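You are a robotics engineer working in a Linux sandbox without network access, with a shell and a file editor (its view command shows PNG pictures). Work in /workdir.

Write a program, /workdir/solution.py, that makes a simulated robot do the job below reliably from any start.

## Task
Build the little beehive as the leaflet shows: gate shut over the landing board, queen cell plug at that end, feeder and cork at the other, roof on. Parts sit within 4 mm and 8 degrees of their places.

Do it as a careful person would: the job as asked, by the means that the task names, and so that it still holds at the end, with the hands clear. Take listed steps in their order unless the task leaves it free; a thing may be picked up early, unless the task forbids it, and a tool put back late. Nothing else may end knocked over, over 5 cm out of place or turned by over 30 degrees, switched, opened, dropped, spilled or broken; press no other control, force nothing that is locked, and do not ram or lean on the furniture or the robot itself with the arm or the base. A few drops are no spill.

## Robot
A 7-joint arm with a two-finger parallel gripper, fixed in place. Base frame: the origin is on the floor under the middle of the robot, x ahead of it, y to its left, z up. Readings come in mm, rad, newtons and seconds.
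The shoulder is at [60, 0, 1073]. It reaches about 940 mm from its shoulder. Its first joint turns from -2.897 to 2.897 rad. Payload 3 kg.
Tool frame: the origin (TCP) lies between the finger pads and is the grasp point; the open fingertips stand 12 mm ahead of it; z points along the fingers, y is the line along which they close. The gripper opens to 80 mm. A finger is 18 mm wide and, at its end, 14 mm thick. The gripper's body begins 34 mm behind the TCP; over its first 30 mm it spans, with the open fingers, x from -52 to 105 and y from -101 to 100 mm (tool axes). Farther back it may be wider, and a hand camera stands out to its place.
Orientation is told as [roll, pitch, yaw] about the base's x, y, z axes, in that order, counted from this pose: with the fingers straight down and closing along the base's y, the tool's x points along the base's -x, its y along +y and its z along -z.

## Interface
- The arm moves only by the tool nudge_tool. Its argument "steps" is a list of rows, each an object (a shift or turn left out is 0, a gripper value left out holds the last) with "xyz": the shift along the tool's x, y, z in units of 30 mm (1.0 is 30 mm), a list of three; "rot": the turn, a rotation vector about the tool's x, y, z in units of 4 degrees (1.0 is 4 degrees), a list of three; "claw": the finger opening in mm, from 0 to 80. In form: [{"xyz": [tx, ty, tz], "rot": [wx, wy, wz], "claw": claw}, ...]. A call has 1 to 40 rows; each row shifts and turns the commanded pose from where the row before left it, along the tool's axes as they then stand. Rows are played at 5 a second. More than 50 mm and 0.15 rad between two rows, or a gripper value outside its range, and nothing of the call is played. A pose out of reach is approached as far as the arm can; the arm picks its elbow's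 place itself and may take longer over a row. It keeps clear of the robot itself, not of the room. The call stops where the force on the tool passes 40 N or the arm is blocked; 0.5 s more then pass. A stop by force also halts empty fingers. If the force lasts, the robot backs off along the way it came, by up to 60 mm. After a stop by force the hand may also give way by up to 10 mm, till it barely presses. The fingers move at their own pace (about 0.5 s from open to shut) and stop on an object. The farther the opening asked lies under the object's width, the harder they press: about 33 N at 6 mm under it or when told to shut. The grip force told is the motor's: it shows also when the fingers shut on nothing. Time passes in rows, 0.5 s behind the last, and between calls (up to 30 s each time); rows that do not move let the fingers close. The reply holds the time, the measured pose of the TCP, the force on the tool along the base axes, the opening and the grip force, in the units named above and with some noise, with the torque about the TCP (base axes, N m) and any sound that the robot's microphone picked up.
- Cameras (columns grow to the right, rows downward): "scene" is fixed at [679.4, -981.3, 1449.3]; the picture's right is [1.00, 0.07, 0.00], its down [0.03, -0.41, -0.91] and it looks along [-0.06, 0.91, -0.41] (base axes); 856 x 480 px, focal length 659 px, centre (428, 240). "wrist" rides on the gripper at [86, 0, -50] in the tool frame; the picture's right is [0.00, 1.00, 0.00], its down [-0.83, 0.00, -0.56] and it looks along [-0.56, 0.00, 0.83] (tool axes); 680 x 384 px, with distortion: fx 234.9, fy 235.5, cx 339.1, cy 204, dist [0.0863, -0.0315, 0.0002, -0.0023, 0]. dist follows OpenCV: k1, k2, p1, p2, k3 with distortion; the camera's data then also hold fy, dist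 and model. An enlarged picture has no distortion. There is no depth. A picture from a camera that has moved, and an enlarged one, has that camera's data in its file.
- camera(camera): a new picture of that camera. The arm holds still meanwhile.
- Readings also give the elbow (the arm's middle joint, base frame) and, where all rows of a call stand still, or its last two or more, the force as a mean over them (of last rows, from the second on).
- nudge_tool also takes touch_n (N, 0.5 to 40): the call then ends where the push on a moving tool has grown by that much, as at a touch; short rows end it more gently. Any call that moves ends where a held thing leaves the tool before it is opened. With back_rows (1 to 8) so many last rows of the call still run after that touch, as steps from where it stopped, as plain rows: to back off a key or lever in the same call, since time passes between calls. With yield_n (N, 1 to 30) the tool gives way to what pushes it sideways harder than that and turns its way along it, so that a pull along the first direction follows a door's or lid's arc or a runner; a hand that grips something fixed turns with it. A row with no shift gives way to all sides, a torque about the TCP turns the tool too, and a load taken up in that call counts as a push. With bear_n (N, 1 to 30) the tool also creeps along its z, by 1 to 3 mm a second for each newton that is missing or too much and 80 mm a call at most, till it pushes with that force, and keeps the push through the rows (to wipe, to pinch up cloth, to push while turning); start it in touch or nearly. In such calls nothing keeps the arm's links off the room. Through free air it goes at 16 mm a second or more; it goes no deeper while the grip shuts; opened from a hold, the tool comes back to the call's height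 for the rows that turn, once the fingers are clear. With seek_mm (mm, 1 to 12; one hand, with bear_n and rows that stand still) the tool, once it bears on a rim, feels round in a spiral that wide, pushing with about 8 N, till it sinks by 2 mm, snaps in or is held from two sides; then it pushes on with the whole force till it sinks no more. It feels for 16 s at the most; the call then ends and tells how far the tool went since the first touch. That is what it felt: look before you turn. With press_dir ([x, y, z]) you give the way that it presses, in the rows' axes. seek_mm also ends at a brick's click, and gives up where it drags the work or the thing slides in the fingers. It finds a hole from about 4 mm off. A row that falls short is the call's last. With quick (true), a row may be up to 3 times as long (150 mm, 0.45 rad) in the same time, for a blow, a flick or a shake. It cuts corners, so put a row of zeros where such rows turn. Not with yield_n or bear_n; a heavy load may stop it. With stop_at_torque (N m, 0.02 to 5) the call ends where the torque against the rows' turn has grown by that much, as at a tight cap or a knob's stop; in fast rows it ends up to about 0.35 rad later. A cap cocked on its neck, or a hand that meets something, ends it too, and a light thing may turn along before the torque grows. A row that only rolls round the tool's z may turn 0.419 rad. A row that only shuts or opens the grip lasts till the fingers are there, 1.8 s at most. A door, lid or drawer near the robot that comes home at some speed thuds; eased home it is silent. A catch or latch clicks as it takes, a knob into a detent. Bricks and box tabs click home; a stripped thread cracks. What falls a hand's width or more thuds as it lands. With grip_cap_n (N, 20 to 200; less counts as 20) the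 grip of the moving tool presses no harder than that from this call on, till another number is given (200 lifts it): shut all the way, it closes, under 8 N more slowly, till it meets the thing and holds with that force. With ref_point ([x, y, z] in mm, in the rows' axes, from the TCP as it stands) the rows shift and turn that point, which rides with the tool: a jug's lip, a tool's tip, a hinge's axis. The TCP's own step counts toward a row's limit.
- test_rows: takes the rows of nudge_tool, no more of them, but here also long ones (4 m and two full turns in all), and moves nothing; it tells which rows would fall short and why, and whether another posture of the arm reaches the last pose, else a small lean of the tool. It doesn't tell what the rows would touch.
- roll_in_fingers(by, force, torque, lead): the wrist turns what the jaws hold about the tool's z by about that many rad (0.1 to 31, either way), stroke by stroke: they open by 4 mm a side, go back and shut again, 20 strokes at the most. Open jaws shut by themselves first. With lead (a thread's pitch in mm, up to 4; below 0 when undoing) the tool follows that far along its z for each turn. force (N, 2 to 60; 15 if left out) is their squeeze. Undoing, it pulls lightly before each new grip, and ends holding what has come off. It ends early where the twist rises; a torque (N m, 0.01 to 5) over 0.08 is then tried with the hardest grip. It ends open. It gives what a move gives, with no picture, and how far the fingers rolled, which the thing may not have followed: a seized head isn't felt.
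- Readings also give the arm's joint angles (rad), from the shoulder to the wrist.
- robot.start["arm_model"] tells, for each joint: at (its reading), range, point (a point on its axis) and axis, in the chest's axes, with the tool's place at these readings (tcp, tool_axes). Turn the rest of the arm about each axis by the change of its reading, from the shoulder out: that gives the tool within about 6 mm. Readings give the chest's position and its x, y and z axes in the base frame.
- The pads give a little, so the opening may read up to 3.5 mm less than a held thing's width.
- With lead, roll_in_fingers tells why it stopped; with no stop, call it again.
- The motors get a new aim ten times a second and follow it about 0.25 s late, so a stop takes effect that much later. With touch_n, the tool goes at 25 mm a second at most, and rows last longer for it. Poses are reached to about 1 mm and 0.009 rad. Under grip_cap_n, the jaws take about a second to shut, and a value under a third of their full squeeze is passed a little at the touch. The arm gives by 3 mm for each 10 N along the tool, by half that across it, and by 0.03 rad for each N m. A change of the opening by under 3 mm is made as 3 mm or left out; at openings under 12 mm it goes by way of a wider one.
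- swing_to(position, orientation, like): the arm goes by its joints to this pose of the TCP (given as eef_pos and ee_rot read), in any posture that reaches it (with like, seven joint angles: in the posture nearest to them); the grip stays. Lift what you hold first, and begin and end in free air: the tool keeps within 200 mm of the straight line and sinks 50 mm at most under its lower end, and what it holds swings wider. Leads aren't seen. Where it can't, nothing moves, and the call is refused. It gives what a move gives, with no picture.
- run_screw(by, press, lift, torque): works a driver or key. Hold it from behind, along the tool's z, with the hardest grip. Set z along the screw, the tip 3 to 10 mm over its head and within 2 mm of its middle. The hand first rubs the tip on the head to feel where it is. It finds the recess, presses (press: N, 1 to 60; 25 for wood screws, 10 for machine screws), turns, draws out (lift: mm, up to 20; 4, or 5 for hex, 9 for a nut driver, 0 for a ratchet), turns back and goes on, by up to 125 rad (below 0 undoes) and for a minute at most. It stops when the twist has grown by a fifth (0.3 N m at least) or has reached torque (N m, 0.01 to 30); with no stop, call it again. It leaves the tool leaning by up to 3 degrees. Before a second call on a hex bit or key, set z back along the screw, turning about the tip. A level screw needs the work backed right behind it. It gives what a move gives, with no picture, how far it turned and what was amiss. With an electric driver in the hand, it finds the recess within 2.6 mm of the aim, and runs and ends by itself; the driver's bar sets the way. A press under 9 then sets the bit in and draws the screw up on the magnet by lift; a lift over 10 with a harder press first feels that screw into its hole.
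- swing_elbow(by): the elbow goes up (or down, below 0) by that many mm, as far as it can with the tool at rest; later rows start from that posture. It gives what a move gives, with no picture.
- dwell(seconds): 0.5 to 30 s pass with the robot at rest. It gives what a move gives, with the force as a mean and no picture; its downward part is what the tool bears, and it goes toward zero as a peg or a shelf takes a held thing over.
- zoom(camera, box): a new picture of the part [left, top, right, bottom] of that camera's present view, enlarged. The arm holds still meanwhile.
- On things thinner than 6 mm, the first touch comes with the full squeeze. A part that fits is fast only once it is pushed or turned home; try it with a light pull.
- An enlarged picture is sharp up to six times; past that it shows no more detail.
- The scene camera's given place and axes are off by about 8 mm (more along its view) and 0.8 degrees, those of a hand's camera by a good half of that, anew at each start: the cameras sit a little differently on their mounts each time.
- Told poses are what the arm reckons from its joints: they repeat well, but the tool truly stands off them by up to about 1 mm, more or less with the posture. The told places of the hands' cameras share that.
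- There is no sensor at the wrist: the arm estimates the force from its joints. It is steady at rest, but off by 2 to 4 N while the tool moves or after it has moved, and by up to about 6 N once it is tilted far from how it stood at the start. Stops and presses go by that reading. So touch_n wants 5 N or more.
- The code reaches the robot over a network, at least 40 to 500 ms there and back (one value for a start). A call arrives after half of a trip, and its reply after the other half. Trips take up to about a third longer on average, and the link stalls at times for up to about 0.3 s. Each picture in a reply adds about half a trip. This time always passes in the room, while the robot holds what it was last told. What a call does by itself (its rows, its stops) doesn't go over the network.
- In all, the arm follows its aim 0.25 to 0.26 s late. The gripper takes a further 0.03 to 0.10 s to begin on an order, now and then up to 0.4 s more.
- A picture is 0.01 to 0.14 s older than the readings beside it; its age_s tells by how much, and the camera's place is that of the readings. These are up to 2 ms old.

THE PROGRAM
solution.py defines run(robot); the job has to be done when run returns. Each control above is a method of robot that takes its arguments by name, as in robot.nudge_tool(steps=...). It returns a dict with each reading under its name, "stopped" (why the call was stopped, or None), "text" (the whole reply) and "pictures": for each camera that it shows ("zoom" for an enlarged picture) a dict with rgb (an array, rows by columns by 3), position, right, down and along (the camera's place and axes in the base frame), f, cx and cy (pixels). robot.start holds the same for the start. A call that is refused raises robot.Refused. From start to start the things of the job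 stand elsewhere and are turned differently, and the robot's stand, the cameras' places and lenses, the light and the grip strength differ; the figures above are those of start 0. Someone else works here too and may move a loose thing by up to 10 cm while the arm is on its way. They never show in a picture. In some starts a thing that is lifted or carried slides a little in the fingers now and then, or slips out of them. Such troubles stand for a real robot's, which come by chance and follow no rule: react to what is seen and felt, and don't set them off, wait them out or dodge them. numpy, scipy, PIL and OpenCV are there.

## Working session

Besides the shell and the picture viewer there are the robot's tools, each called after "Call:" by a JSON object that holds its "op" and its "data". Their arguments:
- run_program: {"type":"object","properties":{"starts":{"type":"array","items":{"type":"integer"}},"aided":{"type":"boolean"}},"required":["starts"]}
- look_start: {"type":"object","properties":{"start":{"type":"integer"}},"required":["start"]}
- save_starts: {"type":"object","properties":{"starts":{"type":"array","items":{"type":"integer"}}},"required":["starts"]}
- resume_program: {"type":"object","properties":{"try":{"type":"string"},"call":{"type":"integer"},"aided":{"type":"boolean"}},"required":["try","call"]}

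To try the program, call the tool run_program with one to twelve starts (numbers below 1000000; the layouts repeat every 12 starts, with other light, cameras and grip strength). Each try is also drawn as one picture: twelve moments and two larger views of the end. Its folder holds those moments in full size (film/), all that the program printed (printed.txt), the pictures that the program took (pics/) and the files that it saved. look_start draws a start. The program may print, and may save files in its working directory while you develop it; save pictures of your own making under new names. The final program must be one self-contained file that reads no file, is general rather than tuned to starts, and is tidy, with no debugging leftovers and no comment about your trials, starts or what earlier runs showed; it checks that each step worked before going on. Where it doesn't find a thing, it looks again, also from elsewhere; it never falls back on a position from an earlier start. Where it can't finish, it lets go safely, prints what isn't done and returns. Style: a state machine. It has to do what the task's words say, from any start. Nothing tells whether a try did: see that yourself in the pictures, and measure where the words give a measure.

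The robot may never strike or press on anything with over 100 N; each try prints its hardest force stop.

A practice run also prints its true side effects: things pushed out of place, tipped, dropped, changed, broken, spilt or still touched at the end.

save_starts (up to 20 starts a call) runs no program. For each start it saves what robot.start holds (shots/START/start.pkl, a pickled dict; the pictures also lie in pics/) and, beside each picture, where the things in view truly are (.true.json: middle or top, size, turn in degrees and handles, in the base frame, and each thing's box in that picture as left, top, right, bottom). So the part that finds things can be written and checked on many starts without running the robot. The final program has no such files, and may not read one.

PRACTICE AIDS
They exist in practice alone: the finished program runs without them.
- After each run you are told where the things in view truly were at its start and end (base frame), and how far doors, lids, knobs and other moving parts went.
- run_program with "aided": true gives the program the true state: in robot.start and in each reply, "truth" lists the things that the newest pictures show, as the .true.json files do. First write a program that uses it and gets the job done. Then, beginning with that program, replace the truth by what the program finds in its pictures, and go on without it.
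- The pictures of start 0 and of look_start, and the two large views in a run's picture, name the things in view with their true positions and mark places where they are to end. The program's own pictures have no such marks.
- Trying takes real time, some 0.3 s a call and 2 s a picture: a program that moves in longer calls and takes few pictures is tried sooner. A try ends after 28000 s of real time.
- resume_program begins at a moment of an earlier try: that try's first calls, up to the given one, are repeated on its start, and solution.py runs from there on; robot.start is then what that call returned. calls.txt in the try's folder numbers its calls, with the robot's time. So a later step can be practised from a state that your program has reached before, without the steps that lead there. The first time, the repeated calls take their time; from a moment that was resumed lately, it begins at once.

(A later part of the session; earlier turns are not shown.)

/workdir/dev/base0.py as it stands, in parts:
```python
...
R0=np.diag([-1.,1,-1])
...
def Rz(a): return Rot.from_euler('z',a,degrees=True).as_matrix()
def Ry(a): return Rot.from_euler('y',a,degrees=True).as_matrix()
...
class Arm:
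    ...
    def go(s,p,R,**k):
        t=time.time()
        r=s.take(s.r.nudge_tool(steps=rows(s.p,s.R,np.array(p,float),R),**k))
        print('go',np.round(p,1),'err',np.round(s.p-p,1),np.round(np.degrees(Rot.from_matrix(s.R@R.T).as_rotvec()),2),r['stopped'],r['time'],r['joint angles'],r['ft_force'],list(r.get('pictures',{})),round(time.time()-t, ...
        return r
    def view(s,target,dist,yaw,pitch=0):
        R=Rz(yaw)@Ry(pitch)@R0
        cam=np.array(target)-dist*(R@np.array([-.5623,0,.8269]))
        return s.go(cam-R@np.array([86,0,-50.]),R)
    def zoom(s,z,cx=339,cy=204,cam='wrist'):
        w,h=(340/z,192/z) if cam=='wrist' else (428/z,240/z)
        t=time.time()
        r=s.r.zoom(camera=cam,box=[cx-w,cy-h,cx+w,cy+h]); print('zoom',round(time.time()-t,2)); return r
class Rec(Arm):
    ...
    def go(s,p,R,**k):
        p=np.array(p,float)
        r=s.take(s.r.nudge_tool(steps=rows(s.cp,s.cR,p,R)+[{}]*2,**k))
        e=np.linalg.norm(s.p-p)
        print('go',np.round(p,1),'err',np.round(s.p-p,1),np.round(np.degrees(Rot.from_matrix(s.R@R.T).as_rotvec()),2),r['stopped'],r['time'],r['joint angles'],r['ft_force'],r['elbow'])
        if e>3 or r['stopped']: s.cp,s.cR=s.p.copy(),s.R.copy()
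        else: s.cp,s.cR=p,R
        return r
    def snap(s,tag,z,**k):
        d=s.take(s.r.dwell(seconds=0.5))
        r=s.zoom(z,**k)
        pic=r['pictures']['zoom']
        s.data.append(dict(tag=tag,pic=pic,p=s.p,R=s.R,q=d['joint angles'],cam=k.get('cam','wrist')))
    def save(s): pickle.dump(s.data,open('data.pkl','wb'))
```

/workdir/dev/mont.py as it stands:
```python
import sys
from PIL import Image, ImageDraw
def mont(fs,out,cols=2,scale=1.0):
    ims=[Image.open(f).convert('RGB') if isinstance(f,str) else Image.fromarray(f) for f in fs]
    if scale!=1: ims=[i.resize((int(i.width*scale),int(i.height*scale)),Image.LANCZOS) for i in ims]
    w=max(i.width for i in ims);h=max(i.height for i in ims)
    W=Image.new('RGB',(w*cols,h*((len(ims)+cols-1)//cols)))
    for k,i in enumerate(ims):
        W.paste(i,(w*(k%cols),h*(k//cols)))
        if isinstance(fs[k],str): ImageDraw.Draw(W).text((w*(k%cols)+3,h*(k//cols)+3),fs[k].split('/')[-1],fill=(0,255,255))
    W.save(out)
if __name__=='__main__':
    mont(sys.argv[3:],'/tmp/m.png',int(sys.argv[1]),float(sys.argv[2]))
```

```bash
cd /workdir; grep go runs/005_start3/printed.txt | cut -c1-130 | head -34; python3 dev/mont.py 3 0.85 $(ls runs/005_start3/pics/*zoom.png | head -9)
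```

```text
go [ 621.8  339.9 1040.4] err [-0.4  0.2 -0.2] [-0.05 -0.09 -0.07] None 3.1 [0.585, 1.025, 0.033, 0.52, -0.178, 2.175, -0.265] [0.
go [ 575.7  290.5 1033.3] err [ 0.2  0.3 -0.5] [-0.04 -0.19  0.03] None 6.1 [0.389, 0.318, 0.168, 1.707, -0.126, 1.374, -0.225] [0
go [ 583.   309.  1044.4] err [ 0.2  0.1 -0.3] [ 0.16  0.11 -0.06] None 9.4 [0.396, 0.4, 0.101, 1.555, 0.127, 1.499, 0.466] [-0.4,
go [ 585.7  315.8 1044.4] err [0.5 0.3 0.2] [-0.04  0.19  0.26] None 12.8 [0.41, 0.297, 0.042, 1.737, 0.328, 1.26, 1.073] [-0.8, -
go [ 597.8  282.  1042.9] err [-0.1 -0.5  0.2] [ 0.06  0.11 -0.04] None 15.9 [0.36, 0.168, 0.0, 1.983, 0.632, 0.988, 1.403] [-0.5,
go [ 593.   299.  1044.4] err [ 0.2  0.5 -0.3] [-0.05 -0.16  0.07] None 22.4 [0.37, 0.339, 0.264, 1.674, -0.379, 1.367, -0.822] [0
go [ 600.3  302.2 1044.4] err [ 0.1 -0.5 -0.2] [0.   0.   0.11] None 25.7 [0.281, 0.211, 0.33, 1.909, -0.489, 1.009, -1.534] [0.3,
go [ 584.2  309.  1044.5] err [-0.3 -0.2  0.3] [-0.1  -0.21  0.1 ] None 29.1 [0.194, 0.07, 0.367, 2.175, -0.48, 0.572, -2.222] [0.
go [ 562.1  337.8 1040.4] err [-0.4  0.3 -0.3] [-0.17  0.03  0.07] None 32.4 [0.387, 0.206, 0.375, 1.953, -0.77, 1.1, -1.239] [0.5
go [ 536.6  248.5 1028.1] err [ 0.5 -0.2 -0.2] [-0.05  0.2   0.1 ] None 36.9 [0.229, 0.019, 0.253, 2.162, -0.005, 0.965, -0.339] [
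go [ 599.   315.4 1044.5] err [ 0.2  0.2 -0.6] [ 0.03 -0.17  0.03] None 39.8 [0.38, 0.569, 0.26, 1.3, -0.222, 1.717, -0.175] [0.7,
go [ 469.9  459.9 1000.4] err [-0.2 -0.1 -0.2] [-0.23 -0.1   0.19] None 41.8 [0.623, 0.731, 0.326, 1.171, -0.143, 1.862, 0.15] [1.
go [381.5 371.5 998.1] err [ 0.4 -0.2 -0.2] [-0.12 -0.28  0.09] None 44.9 [0.471, -0.08, 0.384, 2.36, 0.033, 0.855, 0.047] [0.4, -
go [ 473.3  396.7 1009.4] err [ 0.6 -0.  -0.5] [-0.18 -0.1   0.09] None 49.4 [0.433, 0.157, 0.389, 2.051, -0.286, 0.974, -1.374] [
go [ 484.2  446.1 1009.4] err [ 0.8 -0.1 -0.5] [-0.18  0.15  0.07] None 53.3 [0.337, 0.223, 0.508, 2.019, -0.265, 0.791, -2.492] [
go [ 410.1  459.9 1000.4] err [ 0.2 -0.7 -0.2] [ 0.14  0.14 -0.07] None 57.3 [0.707, 0.286, 0.407, 1.92, -0.707, 1.265, -0.916] [0
go [ 406.7  396.7 1009.4] err [ 0.6 -0.  -0.3] [-0.06  0.22  0.07] None 61.8 [0.56, 0.108, 0.293, 2.072, -0.019, 1.145, 0.079] [0.
go [ 406.7  463.3 1009.4] err [ 0.6 -0.2 -0. ] [-0.06 -0.06  0.08] None 66.3 [0.649, 0.154, 0.244, 2.053, 0.168, 0.929, 1.574] [0.
go [319.9 554.9 990.4] err [ 0.  -0.9  0.3] [0.04 0.17 0.11] None 70.8 [0.787, 0.705, 0.417, 1.274, -0.042, 1.768, 0.405] [1.0, -0
go [231.5 466.5 988.1] err [ 0.5 -0.4  0.3] [-0.08  0.08 -0.02] None 73.9 [0.717, -0.047, 0.499, 2.349, 0.031, 0.836, 0.408] [0.3,
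go [323.3 491.7 999.4] err [ 0.3 -0.4 -0.2] [-0.26  0.14 -0.18] None 78.4 [0.646, 0.161, 0.492, 2.068, -0.281, 1.016, -1.059] [-0.
go [334.2 541.1 999.4] err [ 0.7 -0.2 -0.1] [-0.28  0.11  0.05] None 82.3 [0.552, 0.236, 0.599, 2.035, -0.351, 0.82, -2.135] [-0.6
go [260.1 554.9 990.4] err [ 0.1 -0.1  0.1] [ 0.07  0.21 -0.19] None 86.3 [0.984, 0.438, 0.457, 1.721, -0.648, 1.466, -0.696] [0.8
go [256.7 491.7 999.4] err [ 0.5 -0.6  0.1] [-0.02  0.42 -0.19] None 90.8 [0.813, 0.12, 0.361, 2.089, 0.033, 1.105, 0.375] [0.5, -
go [256.7 558.3 999.4] err [ 0.9 -0.5  0.1] [-0.22  0.34 -0.25] None 95.3 [0.915, 0.185, 0.288, 2.054, 0.148, 0.852, 1.894] [0.1, 
go [462.5 624.5 988.1] err [ 0.4 -1.4 -0.6] [-0.32  0.41 -0.42] None 99.9 [0.791, 0.73, 0.304, 1.236, -0.211, 1.215, 0.318] [0.8, 
go [509.7 618.9 994.5] err [ 0.7 -1.6 -1. ] [-0.19  0.15 -0.2 ] None 103.0 [0.784, 0.941, 0.347, 0.843, -0.312, 1.48, -0.346] [0.2
go [459.8 660.7 994.5] err [ 0.7 -0.6 -0.5] [-0.07  0.2   0.11] None 106.7 [0.904, 0.977, 0.244, 0.761, -0.145, 1.489, 0.716] [0.1
go [ 500.  300. 1080.] err [ 0.9 -0.8 -0.5] [ 0.13  0.34 -0.21] None 110.7 [0.421, -0.049, 0.173, 2.103, 0.016, 1.089, 0.065] [-0.
go [608.6 121.5 964.5] err [ 0.1 -0.8 -0.6] [-0.04  0.21 -0.09] None 112.9 [0.22, 0.417, -0.009, 1.73, 0.019, 1.435, 0.031] [0.5, 
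go [518.6 105.6 948.1] err [-0.7 -1.1 -0.6] [-0.03  0.17 -0.09] None 115.8 [0.227, -0.04, -0.003, 2.471, 0.002, 0.716, 0.051] [0.7
go [583.9  75.8 959.4] err [-0.3 -1.1 -0.8] [-0.02  0.19 -0.13] None 119.5 [0.187, 0.136, -0.005, 2.189, -0.187, 0.918, -0.918] [0
go [569.8 156.  959.4] err [ 0.1 -1.3 -1.1] [-0.14  0.03 -0.17] None 124.6 [0.309, 0.138, -0.054, 2.189, 0.209, 0.901, 0.991] [-0.
go [600.  111.2 964.5] err [ 0.3 -1.7 -0.6] [-0.02  0.1  -0.02] None 127.9 [0.208, 0.147, -0.108, 2.201, 0.618, 0.848, 1.246] [-0.
```

View /tmp/m.png

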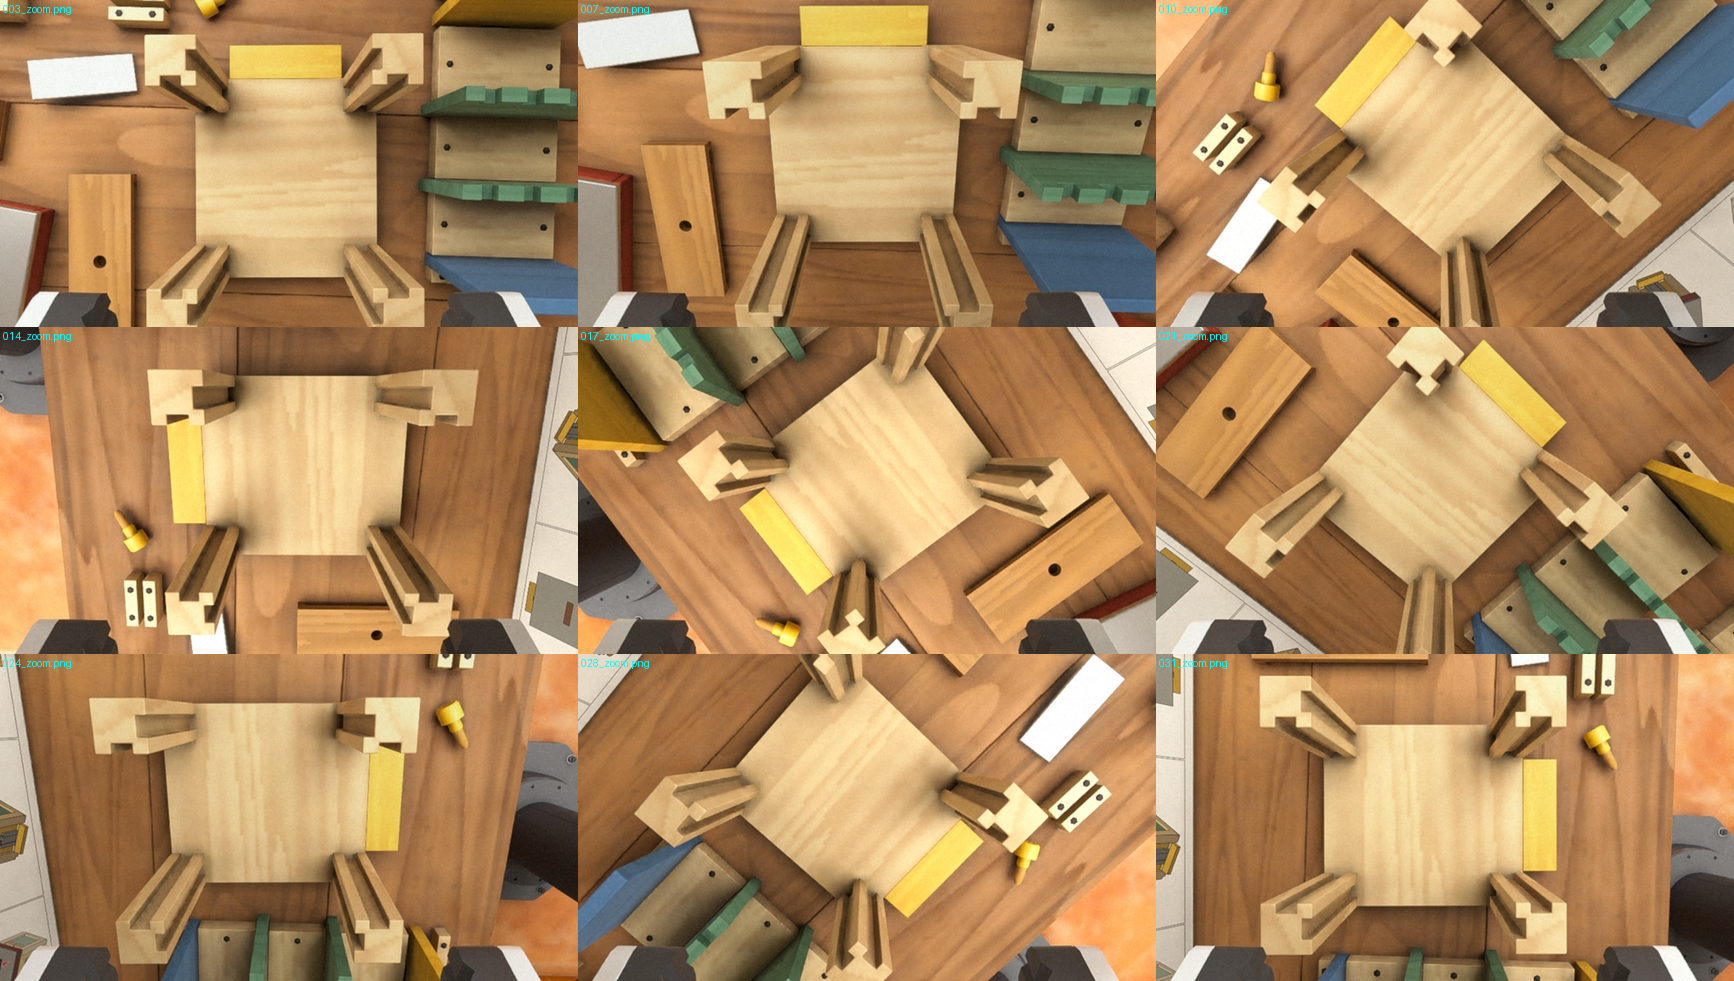

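```bash
cd /workdir; cat > dev/ba.py <<'E'
import numpy as np, pickle, cv2, sys
from scipy.optimize import least_squares
from scipy.spatial.transform import Rotation as Rot
def cam(pic,x=np.zeros(6)):
    R=np.array([pic['right'],pic['down'],pic['along']]).T
    u,_,v=np.linalg.svd(R);R=u@v
    return pic['position']+R@x[:3],R@Rot.from_rotvec(x[3:6]/100).as_matrix()
def rays(pic,uv,x):
    c,R=cam(pic,x)
    d=np.c_[(uv[:,0]-pic['cx'])/pic['f'],(uv[:,1]-pic['cy'])/pic['f'],np.ones(len(uv))]@R.T
    return c,d/np.linalg.norm(d,axis=1)[:,None]
def calib(D,off=0.5):
    sift=cv2.SIFT_create(1500,contrastThreshold=0.015,enable_precise_upscale=True)
    F=[sift.detectAndCompute(cv2.cvtColor(d['pic']['rgb'],cv2.COLOR_RGB2GRAY),None) for d in D]
    M=[];bf=cv2.BFMatcher()
    def res(x,i,j,a,b):
        c1,d1=rays(D[i]['pic'],a,x);c2,d2=rays(D[j]['pic'],b,x)
        n=np.cross(d1,d2);s=np.linalg.norm(n,axis=1)
        t1=np.einsum('ij,ij->i',np.cross(c2-c1,d2),n)/s**2
        return n@(c2-c1)/s,c1+t1[:,None]*d1
    for i in range(len(D)):
        for j in range(i):
            if np.linalg.norm(D[i]['pic']['position']-D[j]['pic']['position'])<40: continue
            m=[a for a,b in bf.knnMatch(F[i][1],F[j][1],k=2) if a.distance<0.7*b.distance]
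            if len(m)<8: continue
            a=np.array([F[i][0][k.queryIdx].pt for k in m])+off;b=np.array([F[j][0][k.trainIdx].pt for k in m])+off
            e,P=res(np.zeros(6),i,j,a,b)
            ok=(abs(e)<15)&(P[:,2]>700)&(P[:,2]<920)
            if ok.sum()>=8: M.append((i,j,a[ok],b[ok]))
    f=lambda x:np.concatenate([res(x,*m)[0] for m in M])
    r=least_squares(f,np.zeros(6),loss='cauchy',f_scale=2)
    r=least_squares(f,r.x,loss='cauchy',f_scale=.4)
    P=np.concatenate([res(r.x,*m)[1] for m in M])
    print(len(M),len(r.fun),'x',r.x.round(3),'med',np.median(abs(r.fun)))
    h,e=np.histogram(P[:,2],np.arange(730,790,1.));print([(e[i],h[i]) for i in range(len(h)) if h[i]>h.max()/15])
    return r.x
if __name__=='__main__':
    D=[d for d in pickle.load(open(sys.argv[1]+'/data.pkl','rb')) if d['cam']=='wrist']
    for off in (0,0.5): x=calib(D,off)
    np.save(sys.argv[1]+'/x.npy',x)
E
python3 dev/ba.py runs/005_start3
```

```text
187 4531 x [ 2.276e+00  1.128e+00  2.601e+00 -2.780e-01 -1.000e-03  5.000e-03] med 0.494005576521865
[(np.float64(731.0), np.int64(22)), (np.float64(732.0), np.int64(28)), (np.float64(733.0), np.int64(21)), (np.float64(734.0), np.int64(34)), (np.float64(735.0), np.int64(50)), (np.float64(736.0), np.int64(72)), (np.float64(737.0), np.int64(112)), (np.float64(738.0), np.int64(208)), (np.float64(739.0), np.int64(269)), (np.float64(740.0), np.int64(181)), (np.float64(741.0), np.int64(111)), (np.float64(742.0), np.int64(71)), (np.float64(743.0), np.int64(68)), (np.float64(744.0), np.int64(48)), (np.float64(745.0), np.int64(37)), (np.float64(746.0), np.int64(50)), (np.float64(747.0), np.int64(48)), (np.float64(748.0), np.int64(41)), (np.float64(749.0), np.int64(49)), (np.float64(750.0), np.int64(42)), (np.float64(751.0), np.int64(50)), (np.float64(752.0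), np.int64(57)), (np.float64(753.0), np.int64(79)), (np.float64(754.0), np.int64(136)), (np.float64(755.0), np.int64(166)), (np.float64(756.0), np.int64(176)), (np.float64(757.0), np.int64(174)), (np.float64(758.0), np.int64(111)), (np.float64(759.0), np.int64(120)), (np.float64(760.0), np.int64(142)), (np.float64(761.0), np.int64(144)), (np.float64(762.0), np.int64(156)), (np.float64(763.0), np.int64(164)), (np.float64(764.0), np.int64(115)), (np.float64(765.0), np.int64(85)), (np.float64(766.0), np.int64(51)), (np.float64(767.0), np.int64(75)), (np.float64(768.0), np.int64(61)), (np.float64(769.0), np.int64(44)), (np.float64(770.0), np.int64(39)), (np.float64(771.0), np.int64(24)), (np.float64(773.0), np.int64(19))]
187 4536 x [ 2.234  1.092  2.583 -0.193 -0.081  0.012] med 0.49361964069274156
[(np.float64(731.0), np.int64(24)), (np.float64(732.0), np.int64(25)), (np.float64(733.0), np.int64(26)), (np.float64(734.0), np.int64(31)), (np.float64(735.0), np.int64(49)), (np.float64(736.0), np.int64(70)), (np.float64(737.0), np.int64(127)), (np.float64(738.0), np.int64(215)), (np.float64(739.0), np.int64(264)), (np.float64(740.0), np.int64(172)), (np.float64(741.0), np.int64(106)), (np.float64(742.0), np.int64(71)), (np.float64(743.0), np.int64(71)), (np.float64(744.0), np.int64(47)), (np.float64(745.0), np.int64(38)), (np.float64(746.0), np.int64(46)), (np.float64(747.0), np.int64(54)), (np.float64(748.0), np.int64(36)), (np.float64(749.0), np.int64(56)), (np.float64(750.0), np.int64(38)), (np.float64(751.0), np.int64(46)), (np.float64(752.0), np.int64(60)), (np.float64(753.0), np.int64(88)), (np.float64(754.0), np.int64(126)), (np.float64(755.0), np.int64(176)), (np.float64(756.0), np.int64(162)), (np.float64(757.0), np.int64(177)), (np.float64(758.0), np.int64(115)), (np.float64(759.0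), np.int64(117)), (np.float64(760.0), np.int64(137)), (np.float64(761.0), np.int64(145)), (np.float64(762.0), np.int64(157)), (np.float64(763.0), np.int64(160)), (np.float64(764.0), np.int64(112)), (np.float64(765.0), np.int64(87)), (np.float64(766.0), np.int64(57)), (np.float64(767.0), np.int64(74)), (np.float64(768.0), np.int64(63)), (np.float64(769.0), np.int64(51)), (np.float64(770.0), np.int64(35)), (np.float64(771.0), np.int64(20)), (np.float64(772.0), np.int64(19)), (np.float64(773.0), np.int64(18))]
```

```bash
cd /workdir; cat > dev/rect.py <<'E'
import numpy as np, pickle, cv2, sys
sys.path.insert(0,'/workdir/dev')
from ba import cam
from base0 import Rz,Ry,Rx
from mont import mont
def rect(pic,x,o,u,v,ur,vr,s=4,grid=10):
    c,R=cam(pic,x)
    U,V=np.meshgrid(np.arange(ur[0],ur[1],1/s),np.arange(vr[1],vr[0],-1/s))
    P=(np.array(o)+U[...,None]*u+V[...,None]*v-c)@R
    im=cv2.remap(pic['rgb'],(P[...,0]/P[...,2]*pic['f']+pic['cx']-.5).astype('f4'),(P[...,1]/P[...,2]*pic['f']+pic['cy']-.5).astype('f4'),cv2.INTER_CUBIC)
    g=im.copy()
    for a in np.arange(np.ceil(ur[0]/grid)*grid,ur[1],grid):
        k=int(round((a-ur[0])*s));cv2.line(g,(k,0),(k,im.shape[0]),(0,255,255),1)
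    for a in np.arange(np.ceil(vr[0]/grid)*grid,vr[1],grid):
        k=int(round((vr[1]-a)*s));cv2.line(g,(0,k),(im.shape[1],k),(0,255,255),1)
    im=cv2.addWeighted(im,.7,g,.3,0)
    for a in np.arange(np.ceil(ur[0]/grid)*grid,ur[1],grid):
        k=int(round((a-ur[0])*s));cv2.putText(im,'%d'%a,(k+1,10),0,.33,(255,255,255))
    for a in np.arange(np.ceil(vr[0]/grid)*grid,vr[1],grid):
        k=int(round((vr[1]-a)*s));cv2.putText(im,'%d'%a,(0,k-2),0,.33,(255,255,255))
    return im
def load(run):
    return pickle.load(open(run+'/data.pkl','rb')),np.load(run+'/x.npy')
E
python3 -c "
import sys;sys.path.insert(0,'dev')
from rect import *
D,x=load('runs/005_start3')
R=Rz(-43);o=np.array([593,309,0])+R@[0,15,0]
mont([rect(D[0]['pic'],x,o+[0,0,892],R[:,0],R[:,1],(-95,95),(-125,100)),rect(D[8]['pic'],x,o+[0,0,762],R[:,0],R[:,1],(-95,95),(-125,100))],'/tmp/m.png')
print([(i,d['tag']) for i,d in enumerate(D)])
"; cp /tmp/m.png /tmp/m1.png;  python3 dev/mont.py 3 0.85 $(ls runs/005_start3/pics/*zoom.png | sed -n '11,13p;14p;16p;18,21p;25,27p')
```

```text
[(0, 'hive'), (1, 'hive'), (2, 'hive'), (3, 'hive'), (4, 'hive'), (5, 'hive'), (6, 'hive'), (7, 'hive'), (8, 'hive'), (9, 'hive'), (10, 'walls'), (11, 'walls'), (12, 'walls'), (13, 'walls'), (14, 'walls'), (15, 'walls'), (16, 'walls'), (17, 'frames'), (18, 'frames'), (19, 'frames'), (20, 'frames'), (21, 'frames'), (22, 'frames'), (23, 'frames'), (24, 'feeder'), (25, 'feeder'), (26, 'feeder'), (27, 'small'), (28, 'small'), (29, 'small'), (30, 'small'), (31, 'small'), (32, 'cork'), (33, 'cork'), (34, 'cork'), (35, 'cork'), (36, 'cork'), (37, 'cover'), (38, 'cover'), (39, 'cover'), (40, 'cover'), (41, 'cover'), (42, 'roof'), (43, 'roof'), (44, 'roof')]
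```

View /tmp/m1.png

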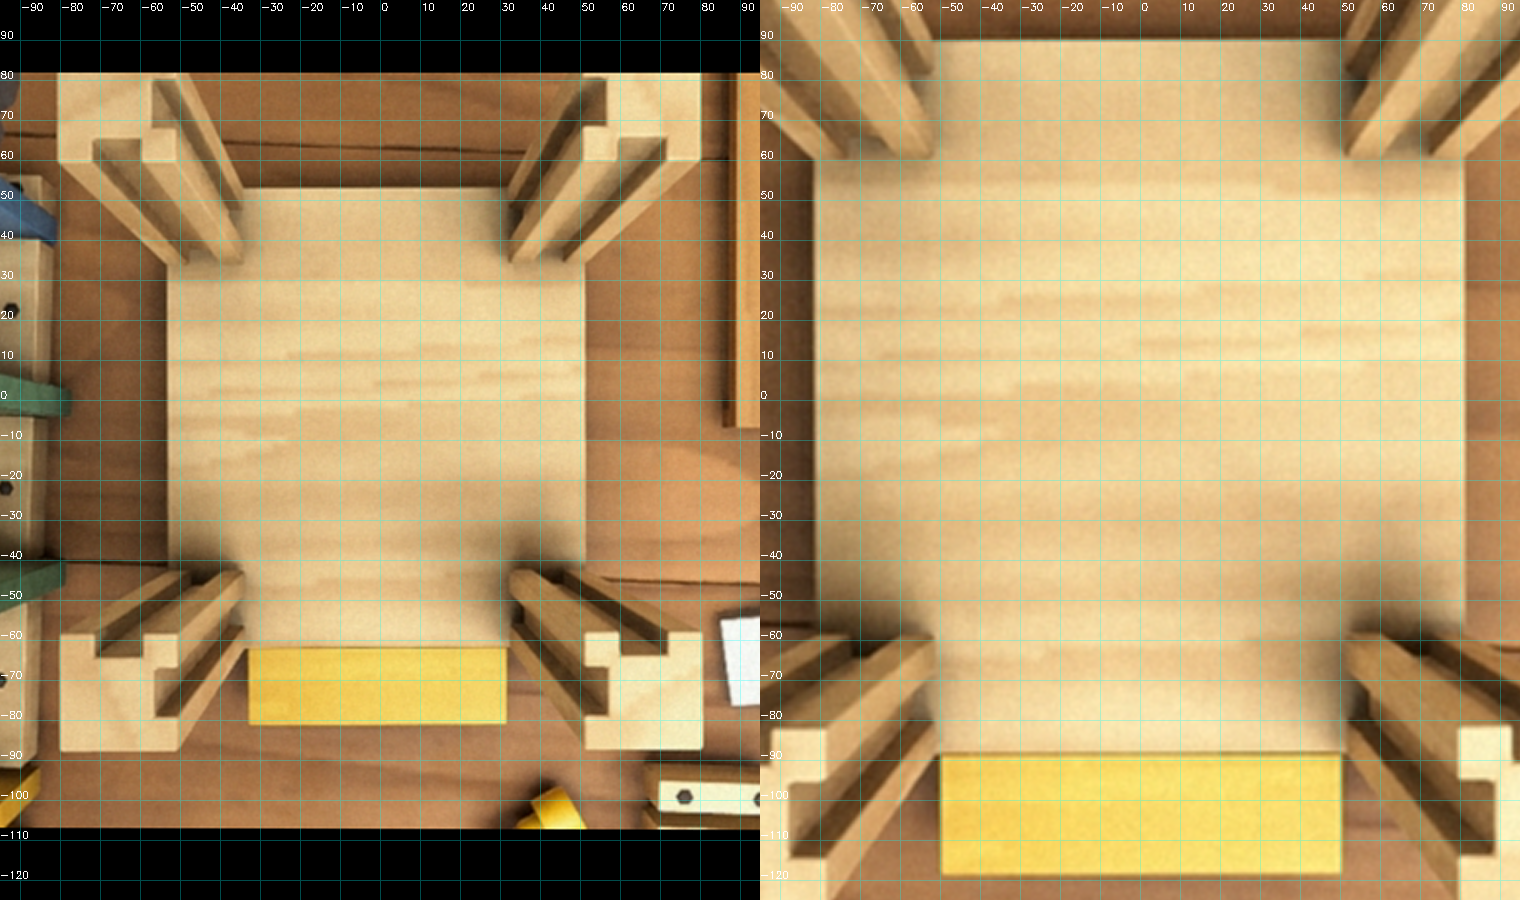

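View /tmp/m.png

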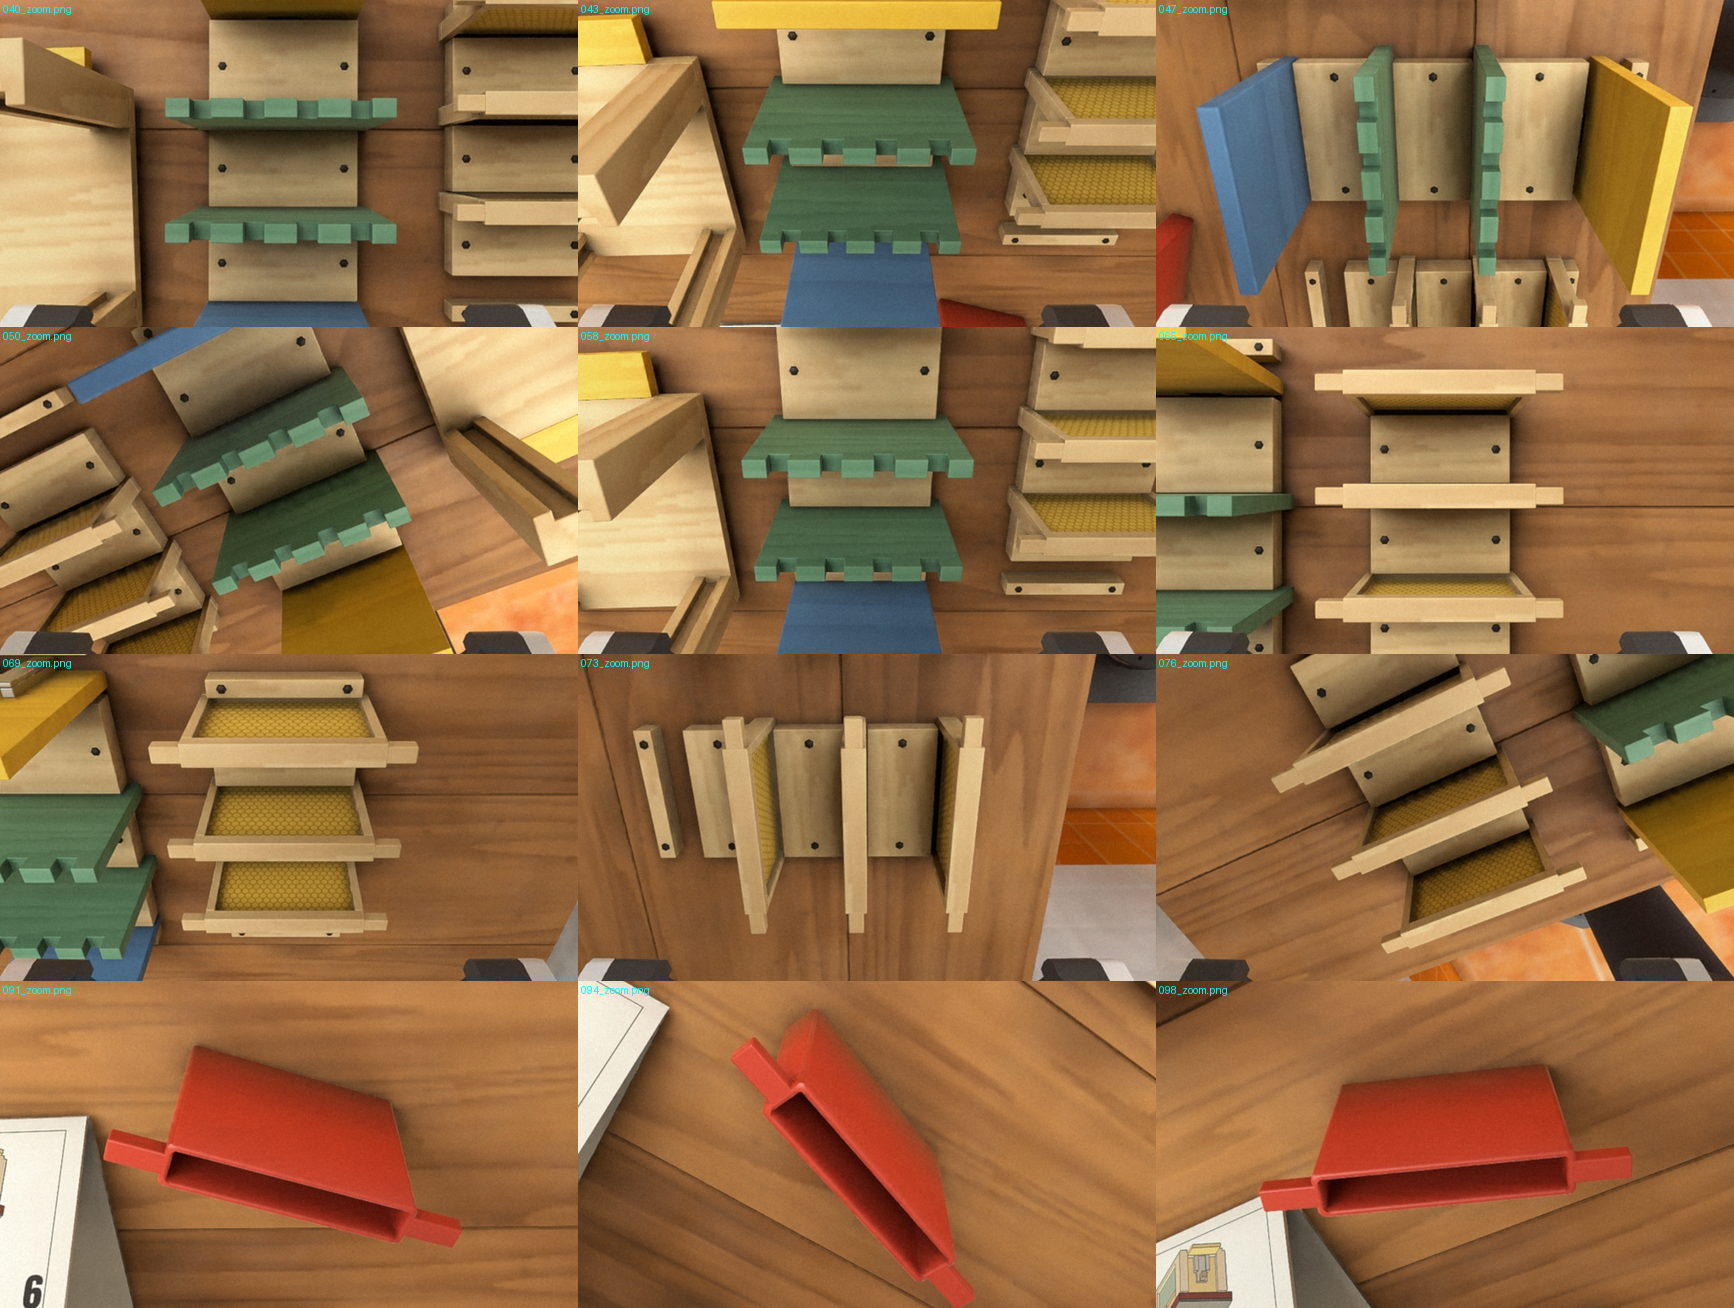

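```bash
cd /workdir; python3 -c "
import sys;sys.path.insert(0,'dev')
from rect import *
D,x=load('runs/005_start3')
mont([D[i]['pic']['rgb'] for i in (27,28,29,32,33,38,39,42,43)],'/tmp/m1.png',3,.85)
R=Rz(-45);Z=np.array([0,0,1.])
mont([rect(D[11]['pic'],x,np.array([421,407,740])+R@[0,-5.5,0],R[:,0],Z,(-75,75),(40,110),5),rect(D[10]['pic'],x,[421,407,840],R[:,0],R[:,1],(-75,75),(-35,35),5),
rect(D[18]['pic'],x,np.array([247,481,740])+R@[0,-7,0],R[:,0],Z,(-75,75),(0,90),5),rect(D[17]['pic'],x,[293,527,824],R[:,0],R[:,1],(-75,75),(-35,35),5),
rect(D[26]['pic'],x,np.array([521,683,740])+Rz(-63)@[0,-10,0],Rz(-63)[:,0],Z,(-75,75),(-5,90),5),rect(D[26]['pic'],x,[521,683,824],Rz(-63)[:,0],Rz(-63)[:,1],(-75,75),(-35,35),5)
],'/tmp/m.png')
"
```

```text
(no output)
```

View /tmp/m1.png

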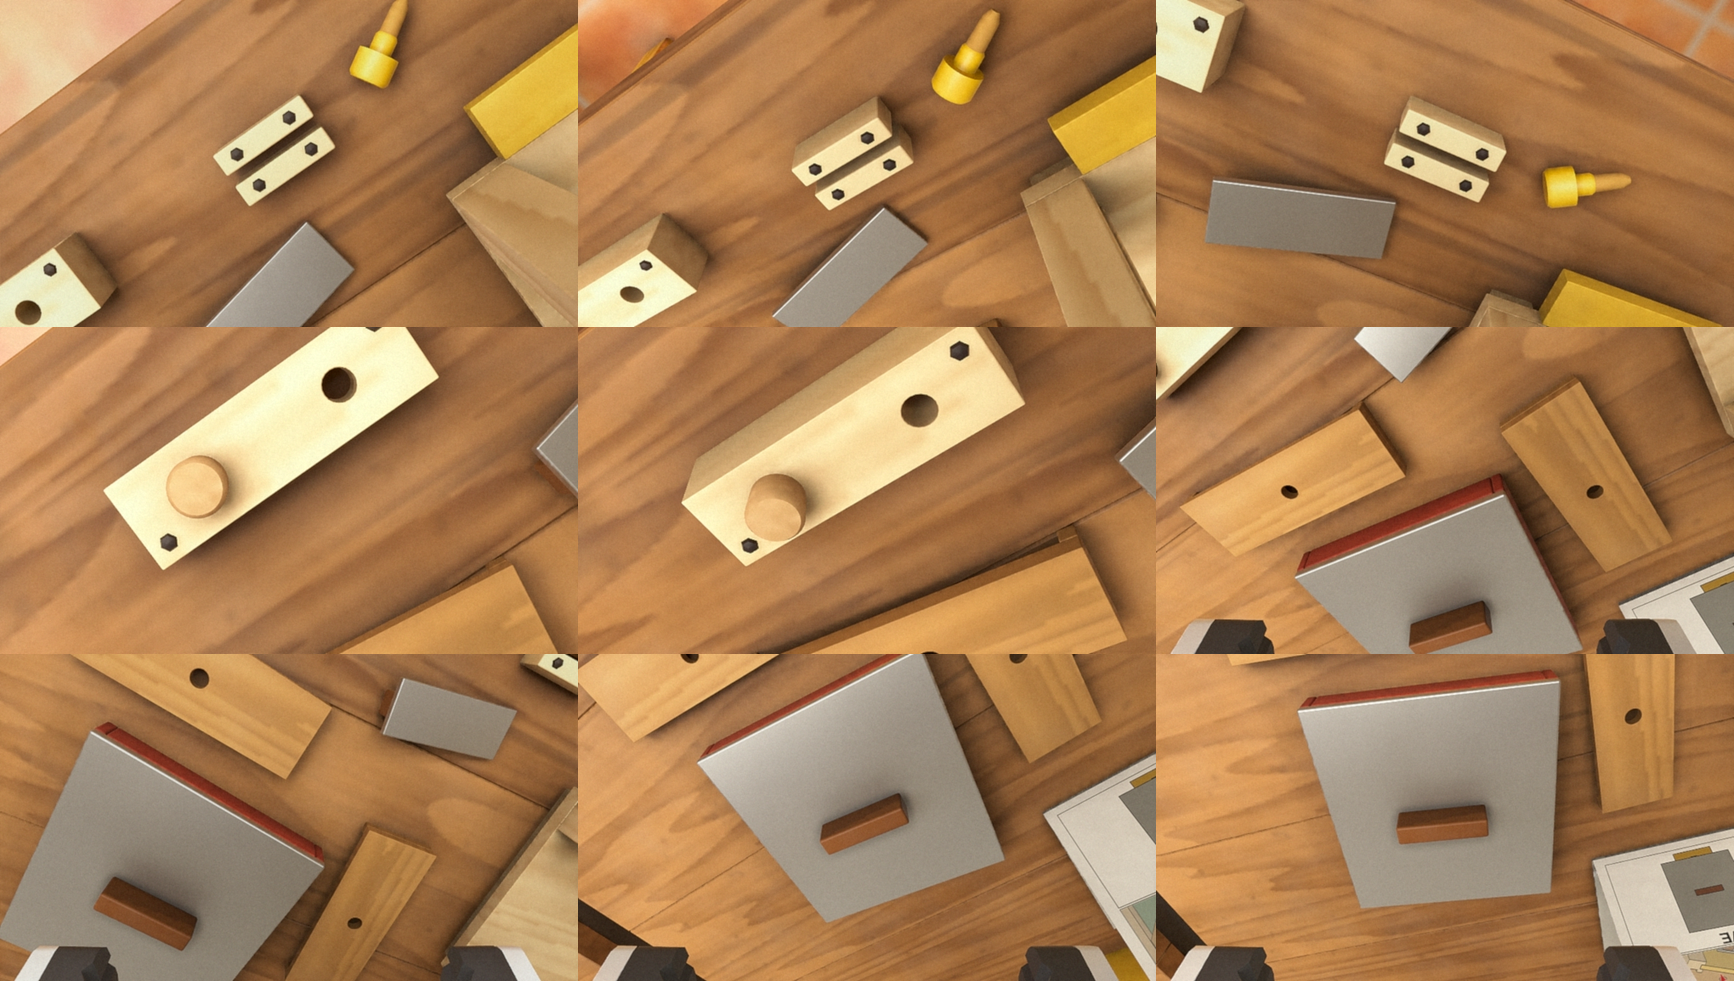

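View /tmp/m.png

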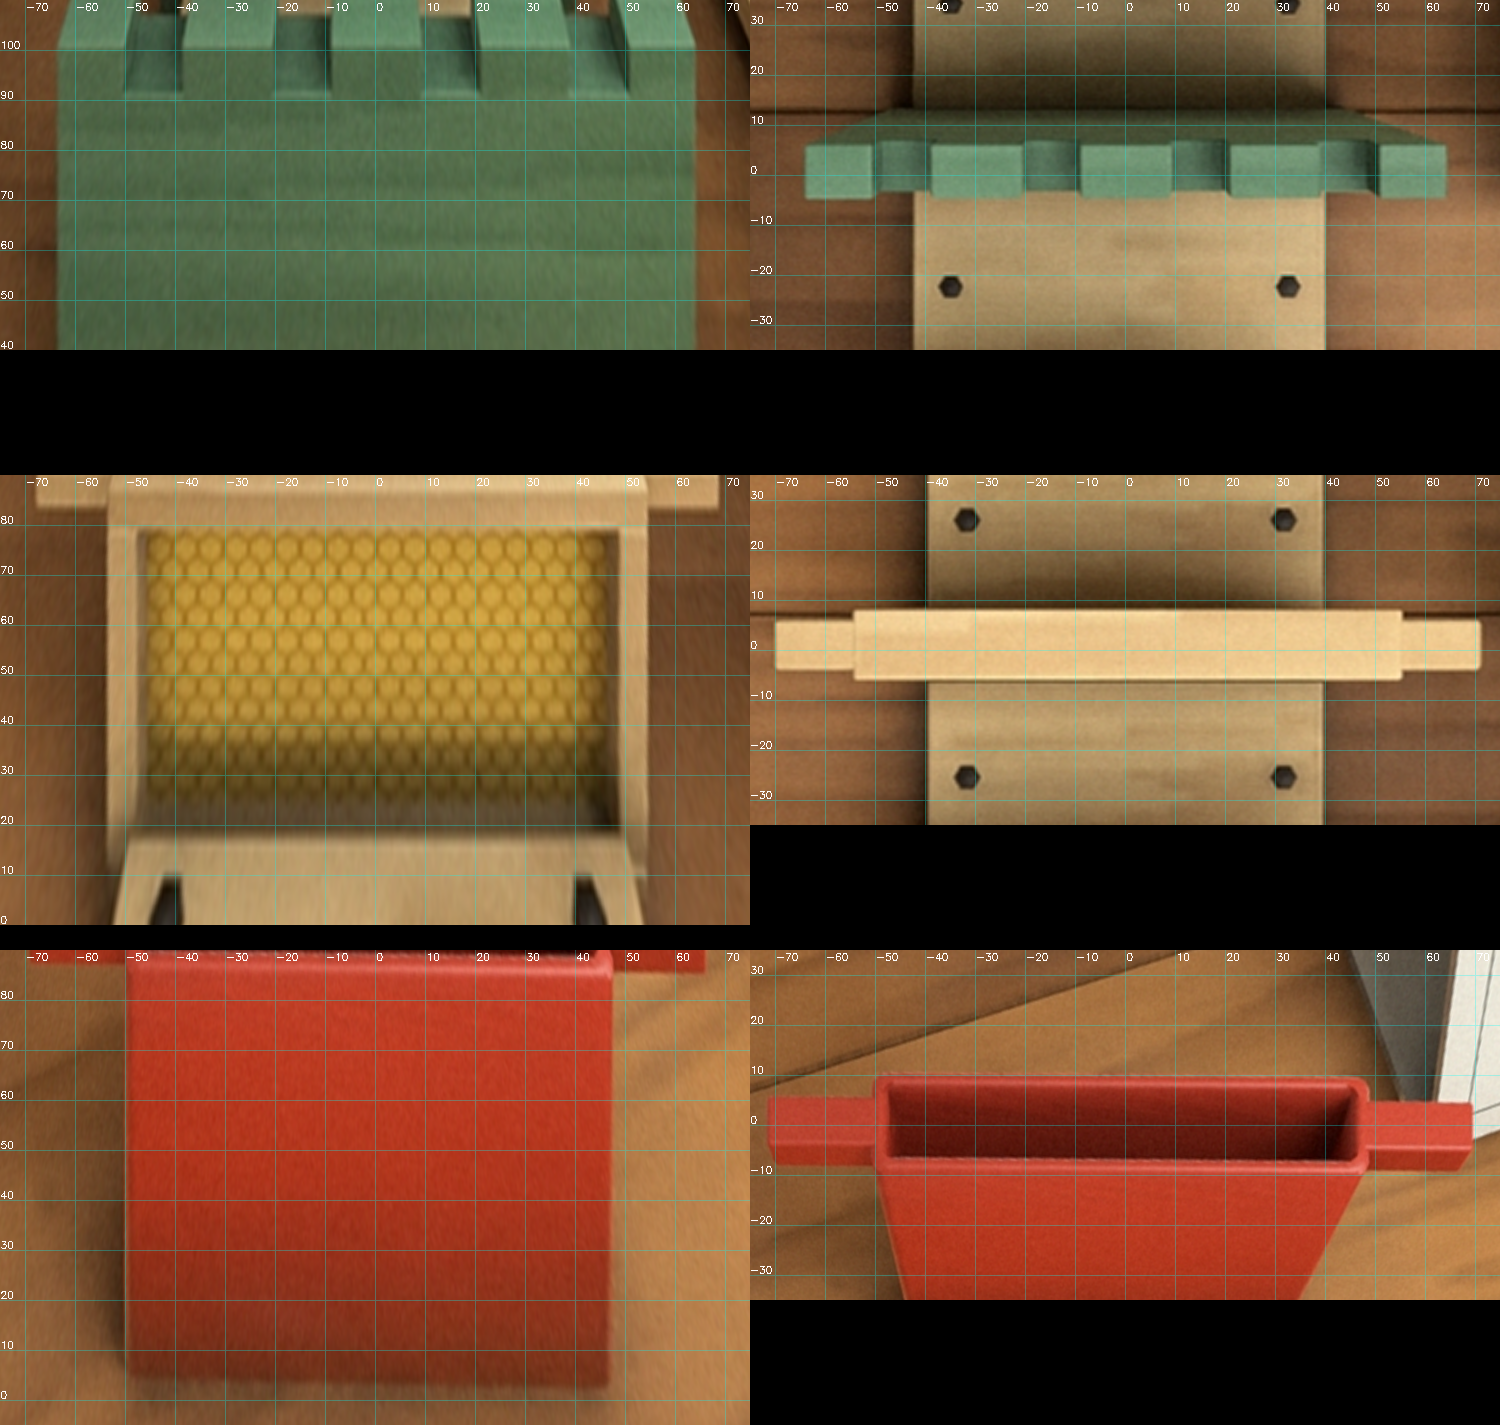

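```bash
cd /workdir; sed -i "s/^        print('go',np.round(p,1),'err',np.round(s.p-p,1),np.round(np.degrees(Rot.from_matrix(s.R@R.T).as_rotvec()),2),r\['stopped'\],r\['time'\],r\['joint angles'\],r\['ft_force'\],r\['elbow'\])/        if e>3 or r['stopped']: print('go',p.round(),s.p,r['stopped'])/; s/; print('zoom',round(time.time()-t,2)); return r/; return r/" dev/base0.py
cat >> dev/base0.py <<'E'
def scene_uv(robot,P):
    c=robot.start['pictures']['scene'];d=np.array(P)-c['position']
    return dict(cx=c['cx']+c['f']*(d@c['right'])/(d@c['along']),cy=c['cy']+c['f']*(d@c['down'])/(d@c['along']),cam='scene')
E
cat dev/base0.py > solution.py; cat >> solution.py <<'E'
def run(robot):
    a=Rec(robot)
    P=np.array([650,-150,900.])
    c=robot.start['pictures']['scene']['position']; d=P-c; el=np.degrees(np.arctan2(-d[2],np.hypot(d[0],d[1]))); az=np.degrees(np.arctan2(d[1],d[0]))
    B=Rz(az)@Ry(el)
    for yaw in (0,-90):
        R=B@Rz(yaw)@R0
        a.go(P,R)
        for claw in (80,14):
            robot.nudge_tool(steps=[{'claw':claw}]*4)
            a.snap('grip',2.2,**scene_uv(robot,P-R[:,2]*70)); a.snap('grip',6,**scene_uv(robot,P-R[:,2]*10))
    a.go(P,Rz(0)@R0)
    for claw in (0,14,40,80):
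        robot.nudge_tool(steps=[{'claw':claw}]*4)
        a.snap('fing',1.8,cy=280)
    a.go([550,0,1000],R0)
    for T,tag,z in [([552,142,785],'gate',3.5)]:
        for yaw,pitch,d in [(10,25,300),(45,0,300),(45,-20,300),(80,-10,300),(0,-10,300),(-45,0,300),(135,0,300),(200,10,300)]:
            a.view(T,d,yaw,pitch); a.snap(tag,z)
    a.go([400,250,1050],Rz(45)@R0)
    for T,tag,z in [([322,378,795],'entr',3)]:
        for yaw,pitch,d in [(45,25,300),(45,0,300),(45,-20,300),(80,-10,300),(10,-10,300),(-20,0,300),(115,0,300)]:
            a.view(T,d,yaw,pitch); a.snap(tag,z)
    for yaw,pitch,d in [(47,15,290),(0,20,300),(-43,20,300),(90,20,300),(137,20,300),(180,25,300)]:
        a.view([522,311,830],d,yaw,pitch); a.snap('hive',2)
    a.save()
E
```

```text
(no output)
```

Call:
{"op": "run_program", "data": {"starts": [4]}}

```text
start 4: the program crashed; ended at 37 s after 26 calls; force stops 0; side effects: none; picture: runs/006_start4/film.png
truly, at the start (base frame, mm): hive floor middle [522.0, 311.0, 816.0], turned -43.0 degrees; notched side wall middle [385.0, 442.0, 790.0], turned -45.0 degrees; notched side wall middle [435.0, 491.0, 790.0], turned -45.0 degrees; blue end wall middle [484.0, 541.0, 804.0], turned -45.0 degrees; entrance wall middle [322.0, 378.0, 804.0], turned -45.0 degrees; wax frame middle [212.0, 516.0, 782.0], turned -45.0 degrees; wax frame middle [258.0, 562.0, 782.0], turned -45.0 degrees; wax frame middle [304.0, 608.0, 782.0], turned -45.0 degrees; red feeder middle [389.0, 726.0, 782.0], turned 120.0 degrees; entrance gate middle [552.0, 142.0, 785.0], turned -45.0 degrees; cover board middle [693.0, 244.0, 748.0], turned 40.0 degrees; cover board middle [758.0, 42.0, 748.0], turned -37.0 degrees; queen cell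 plug middle [578.0, 189.0, 750.0], turned -175.0 degrees; cork stopper middle [697.0, 4.0, 773.0], turned -45.0 degrees; hive roof middle [924.0, 161.0, 766.0], turned -60.0 degrees
truly, at the end (base frame, mm): hive floor middle [522.0, 311.0, 816.0], turned -43.0 degrees; entrance wall middle [322.0, 378.0, 804.0], turned -45.0 degrees; wax frame middle [212.0, 516.0, 782.0], turned -45.0 degrees; wax frame middle [258.0, 562.0, 782.0], turned -45.0 degrees; wax frame middle [304.0, 608.0, 782.0], turned -45.0 degrees; entrance gate middle [552.0, 142.0, 785.0], turned -45.0 degrees; cover board middle [693.0, 244.0, 748.0], turned 40.0 degrees; cover board middle [758.0, 42.0, 748.0], turned -37.0 degrees; queen cell plug middle [578.0, 189.0, 750.0], turned -175.0 degrees; cork stopper middle [697.0, 4.0, 773.0], turned -45.0 degrees; hive roof middle [924.0, 161.0, 766.0], turned -60.0 degrees
Traceback (most recent call last):
  File "solution.py", line 69, in run
    a.snap('fing',1.8,cy=280)
    ~~~~~~^^^^^^^^^^^^^^^^^^^
  File "solution.py", line 48, in snap
    r=s.zoom(z,**k)
  File "solution.py", line 34, in zoom
    r=s.r.zoom(camera=cam,box=[cx-w,cy-h,cx+w,cy+h]); return r
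Refused: 386.66666666666663 is not a number from 0 to 384
```

```bash
cd /workdir; sed -i "s/^        r=s.r.zoom(camera=cam,box=\[cx-w,cy-h,cx+w,cy+h\]); return r/        W,H=(680,384) if cam=='wrist' else (856,480); cx=min(max(cx,w),W-w-.01); cy=min(max(cy,h),H-h-.01)\n&/" dev/base0.py solution.py
```

```text
(no output)
```

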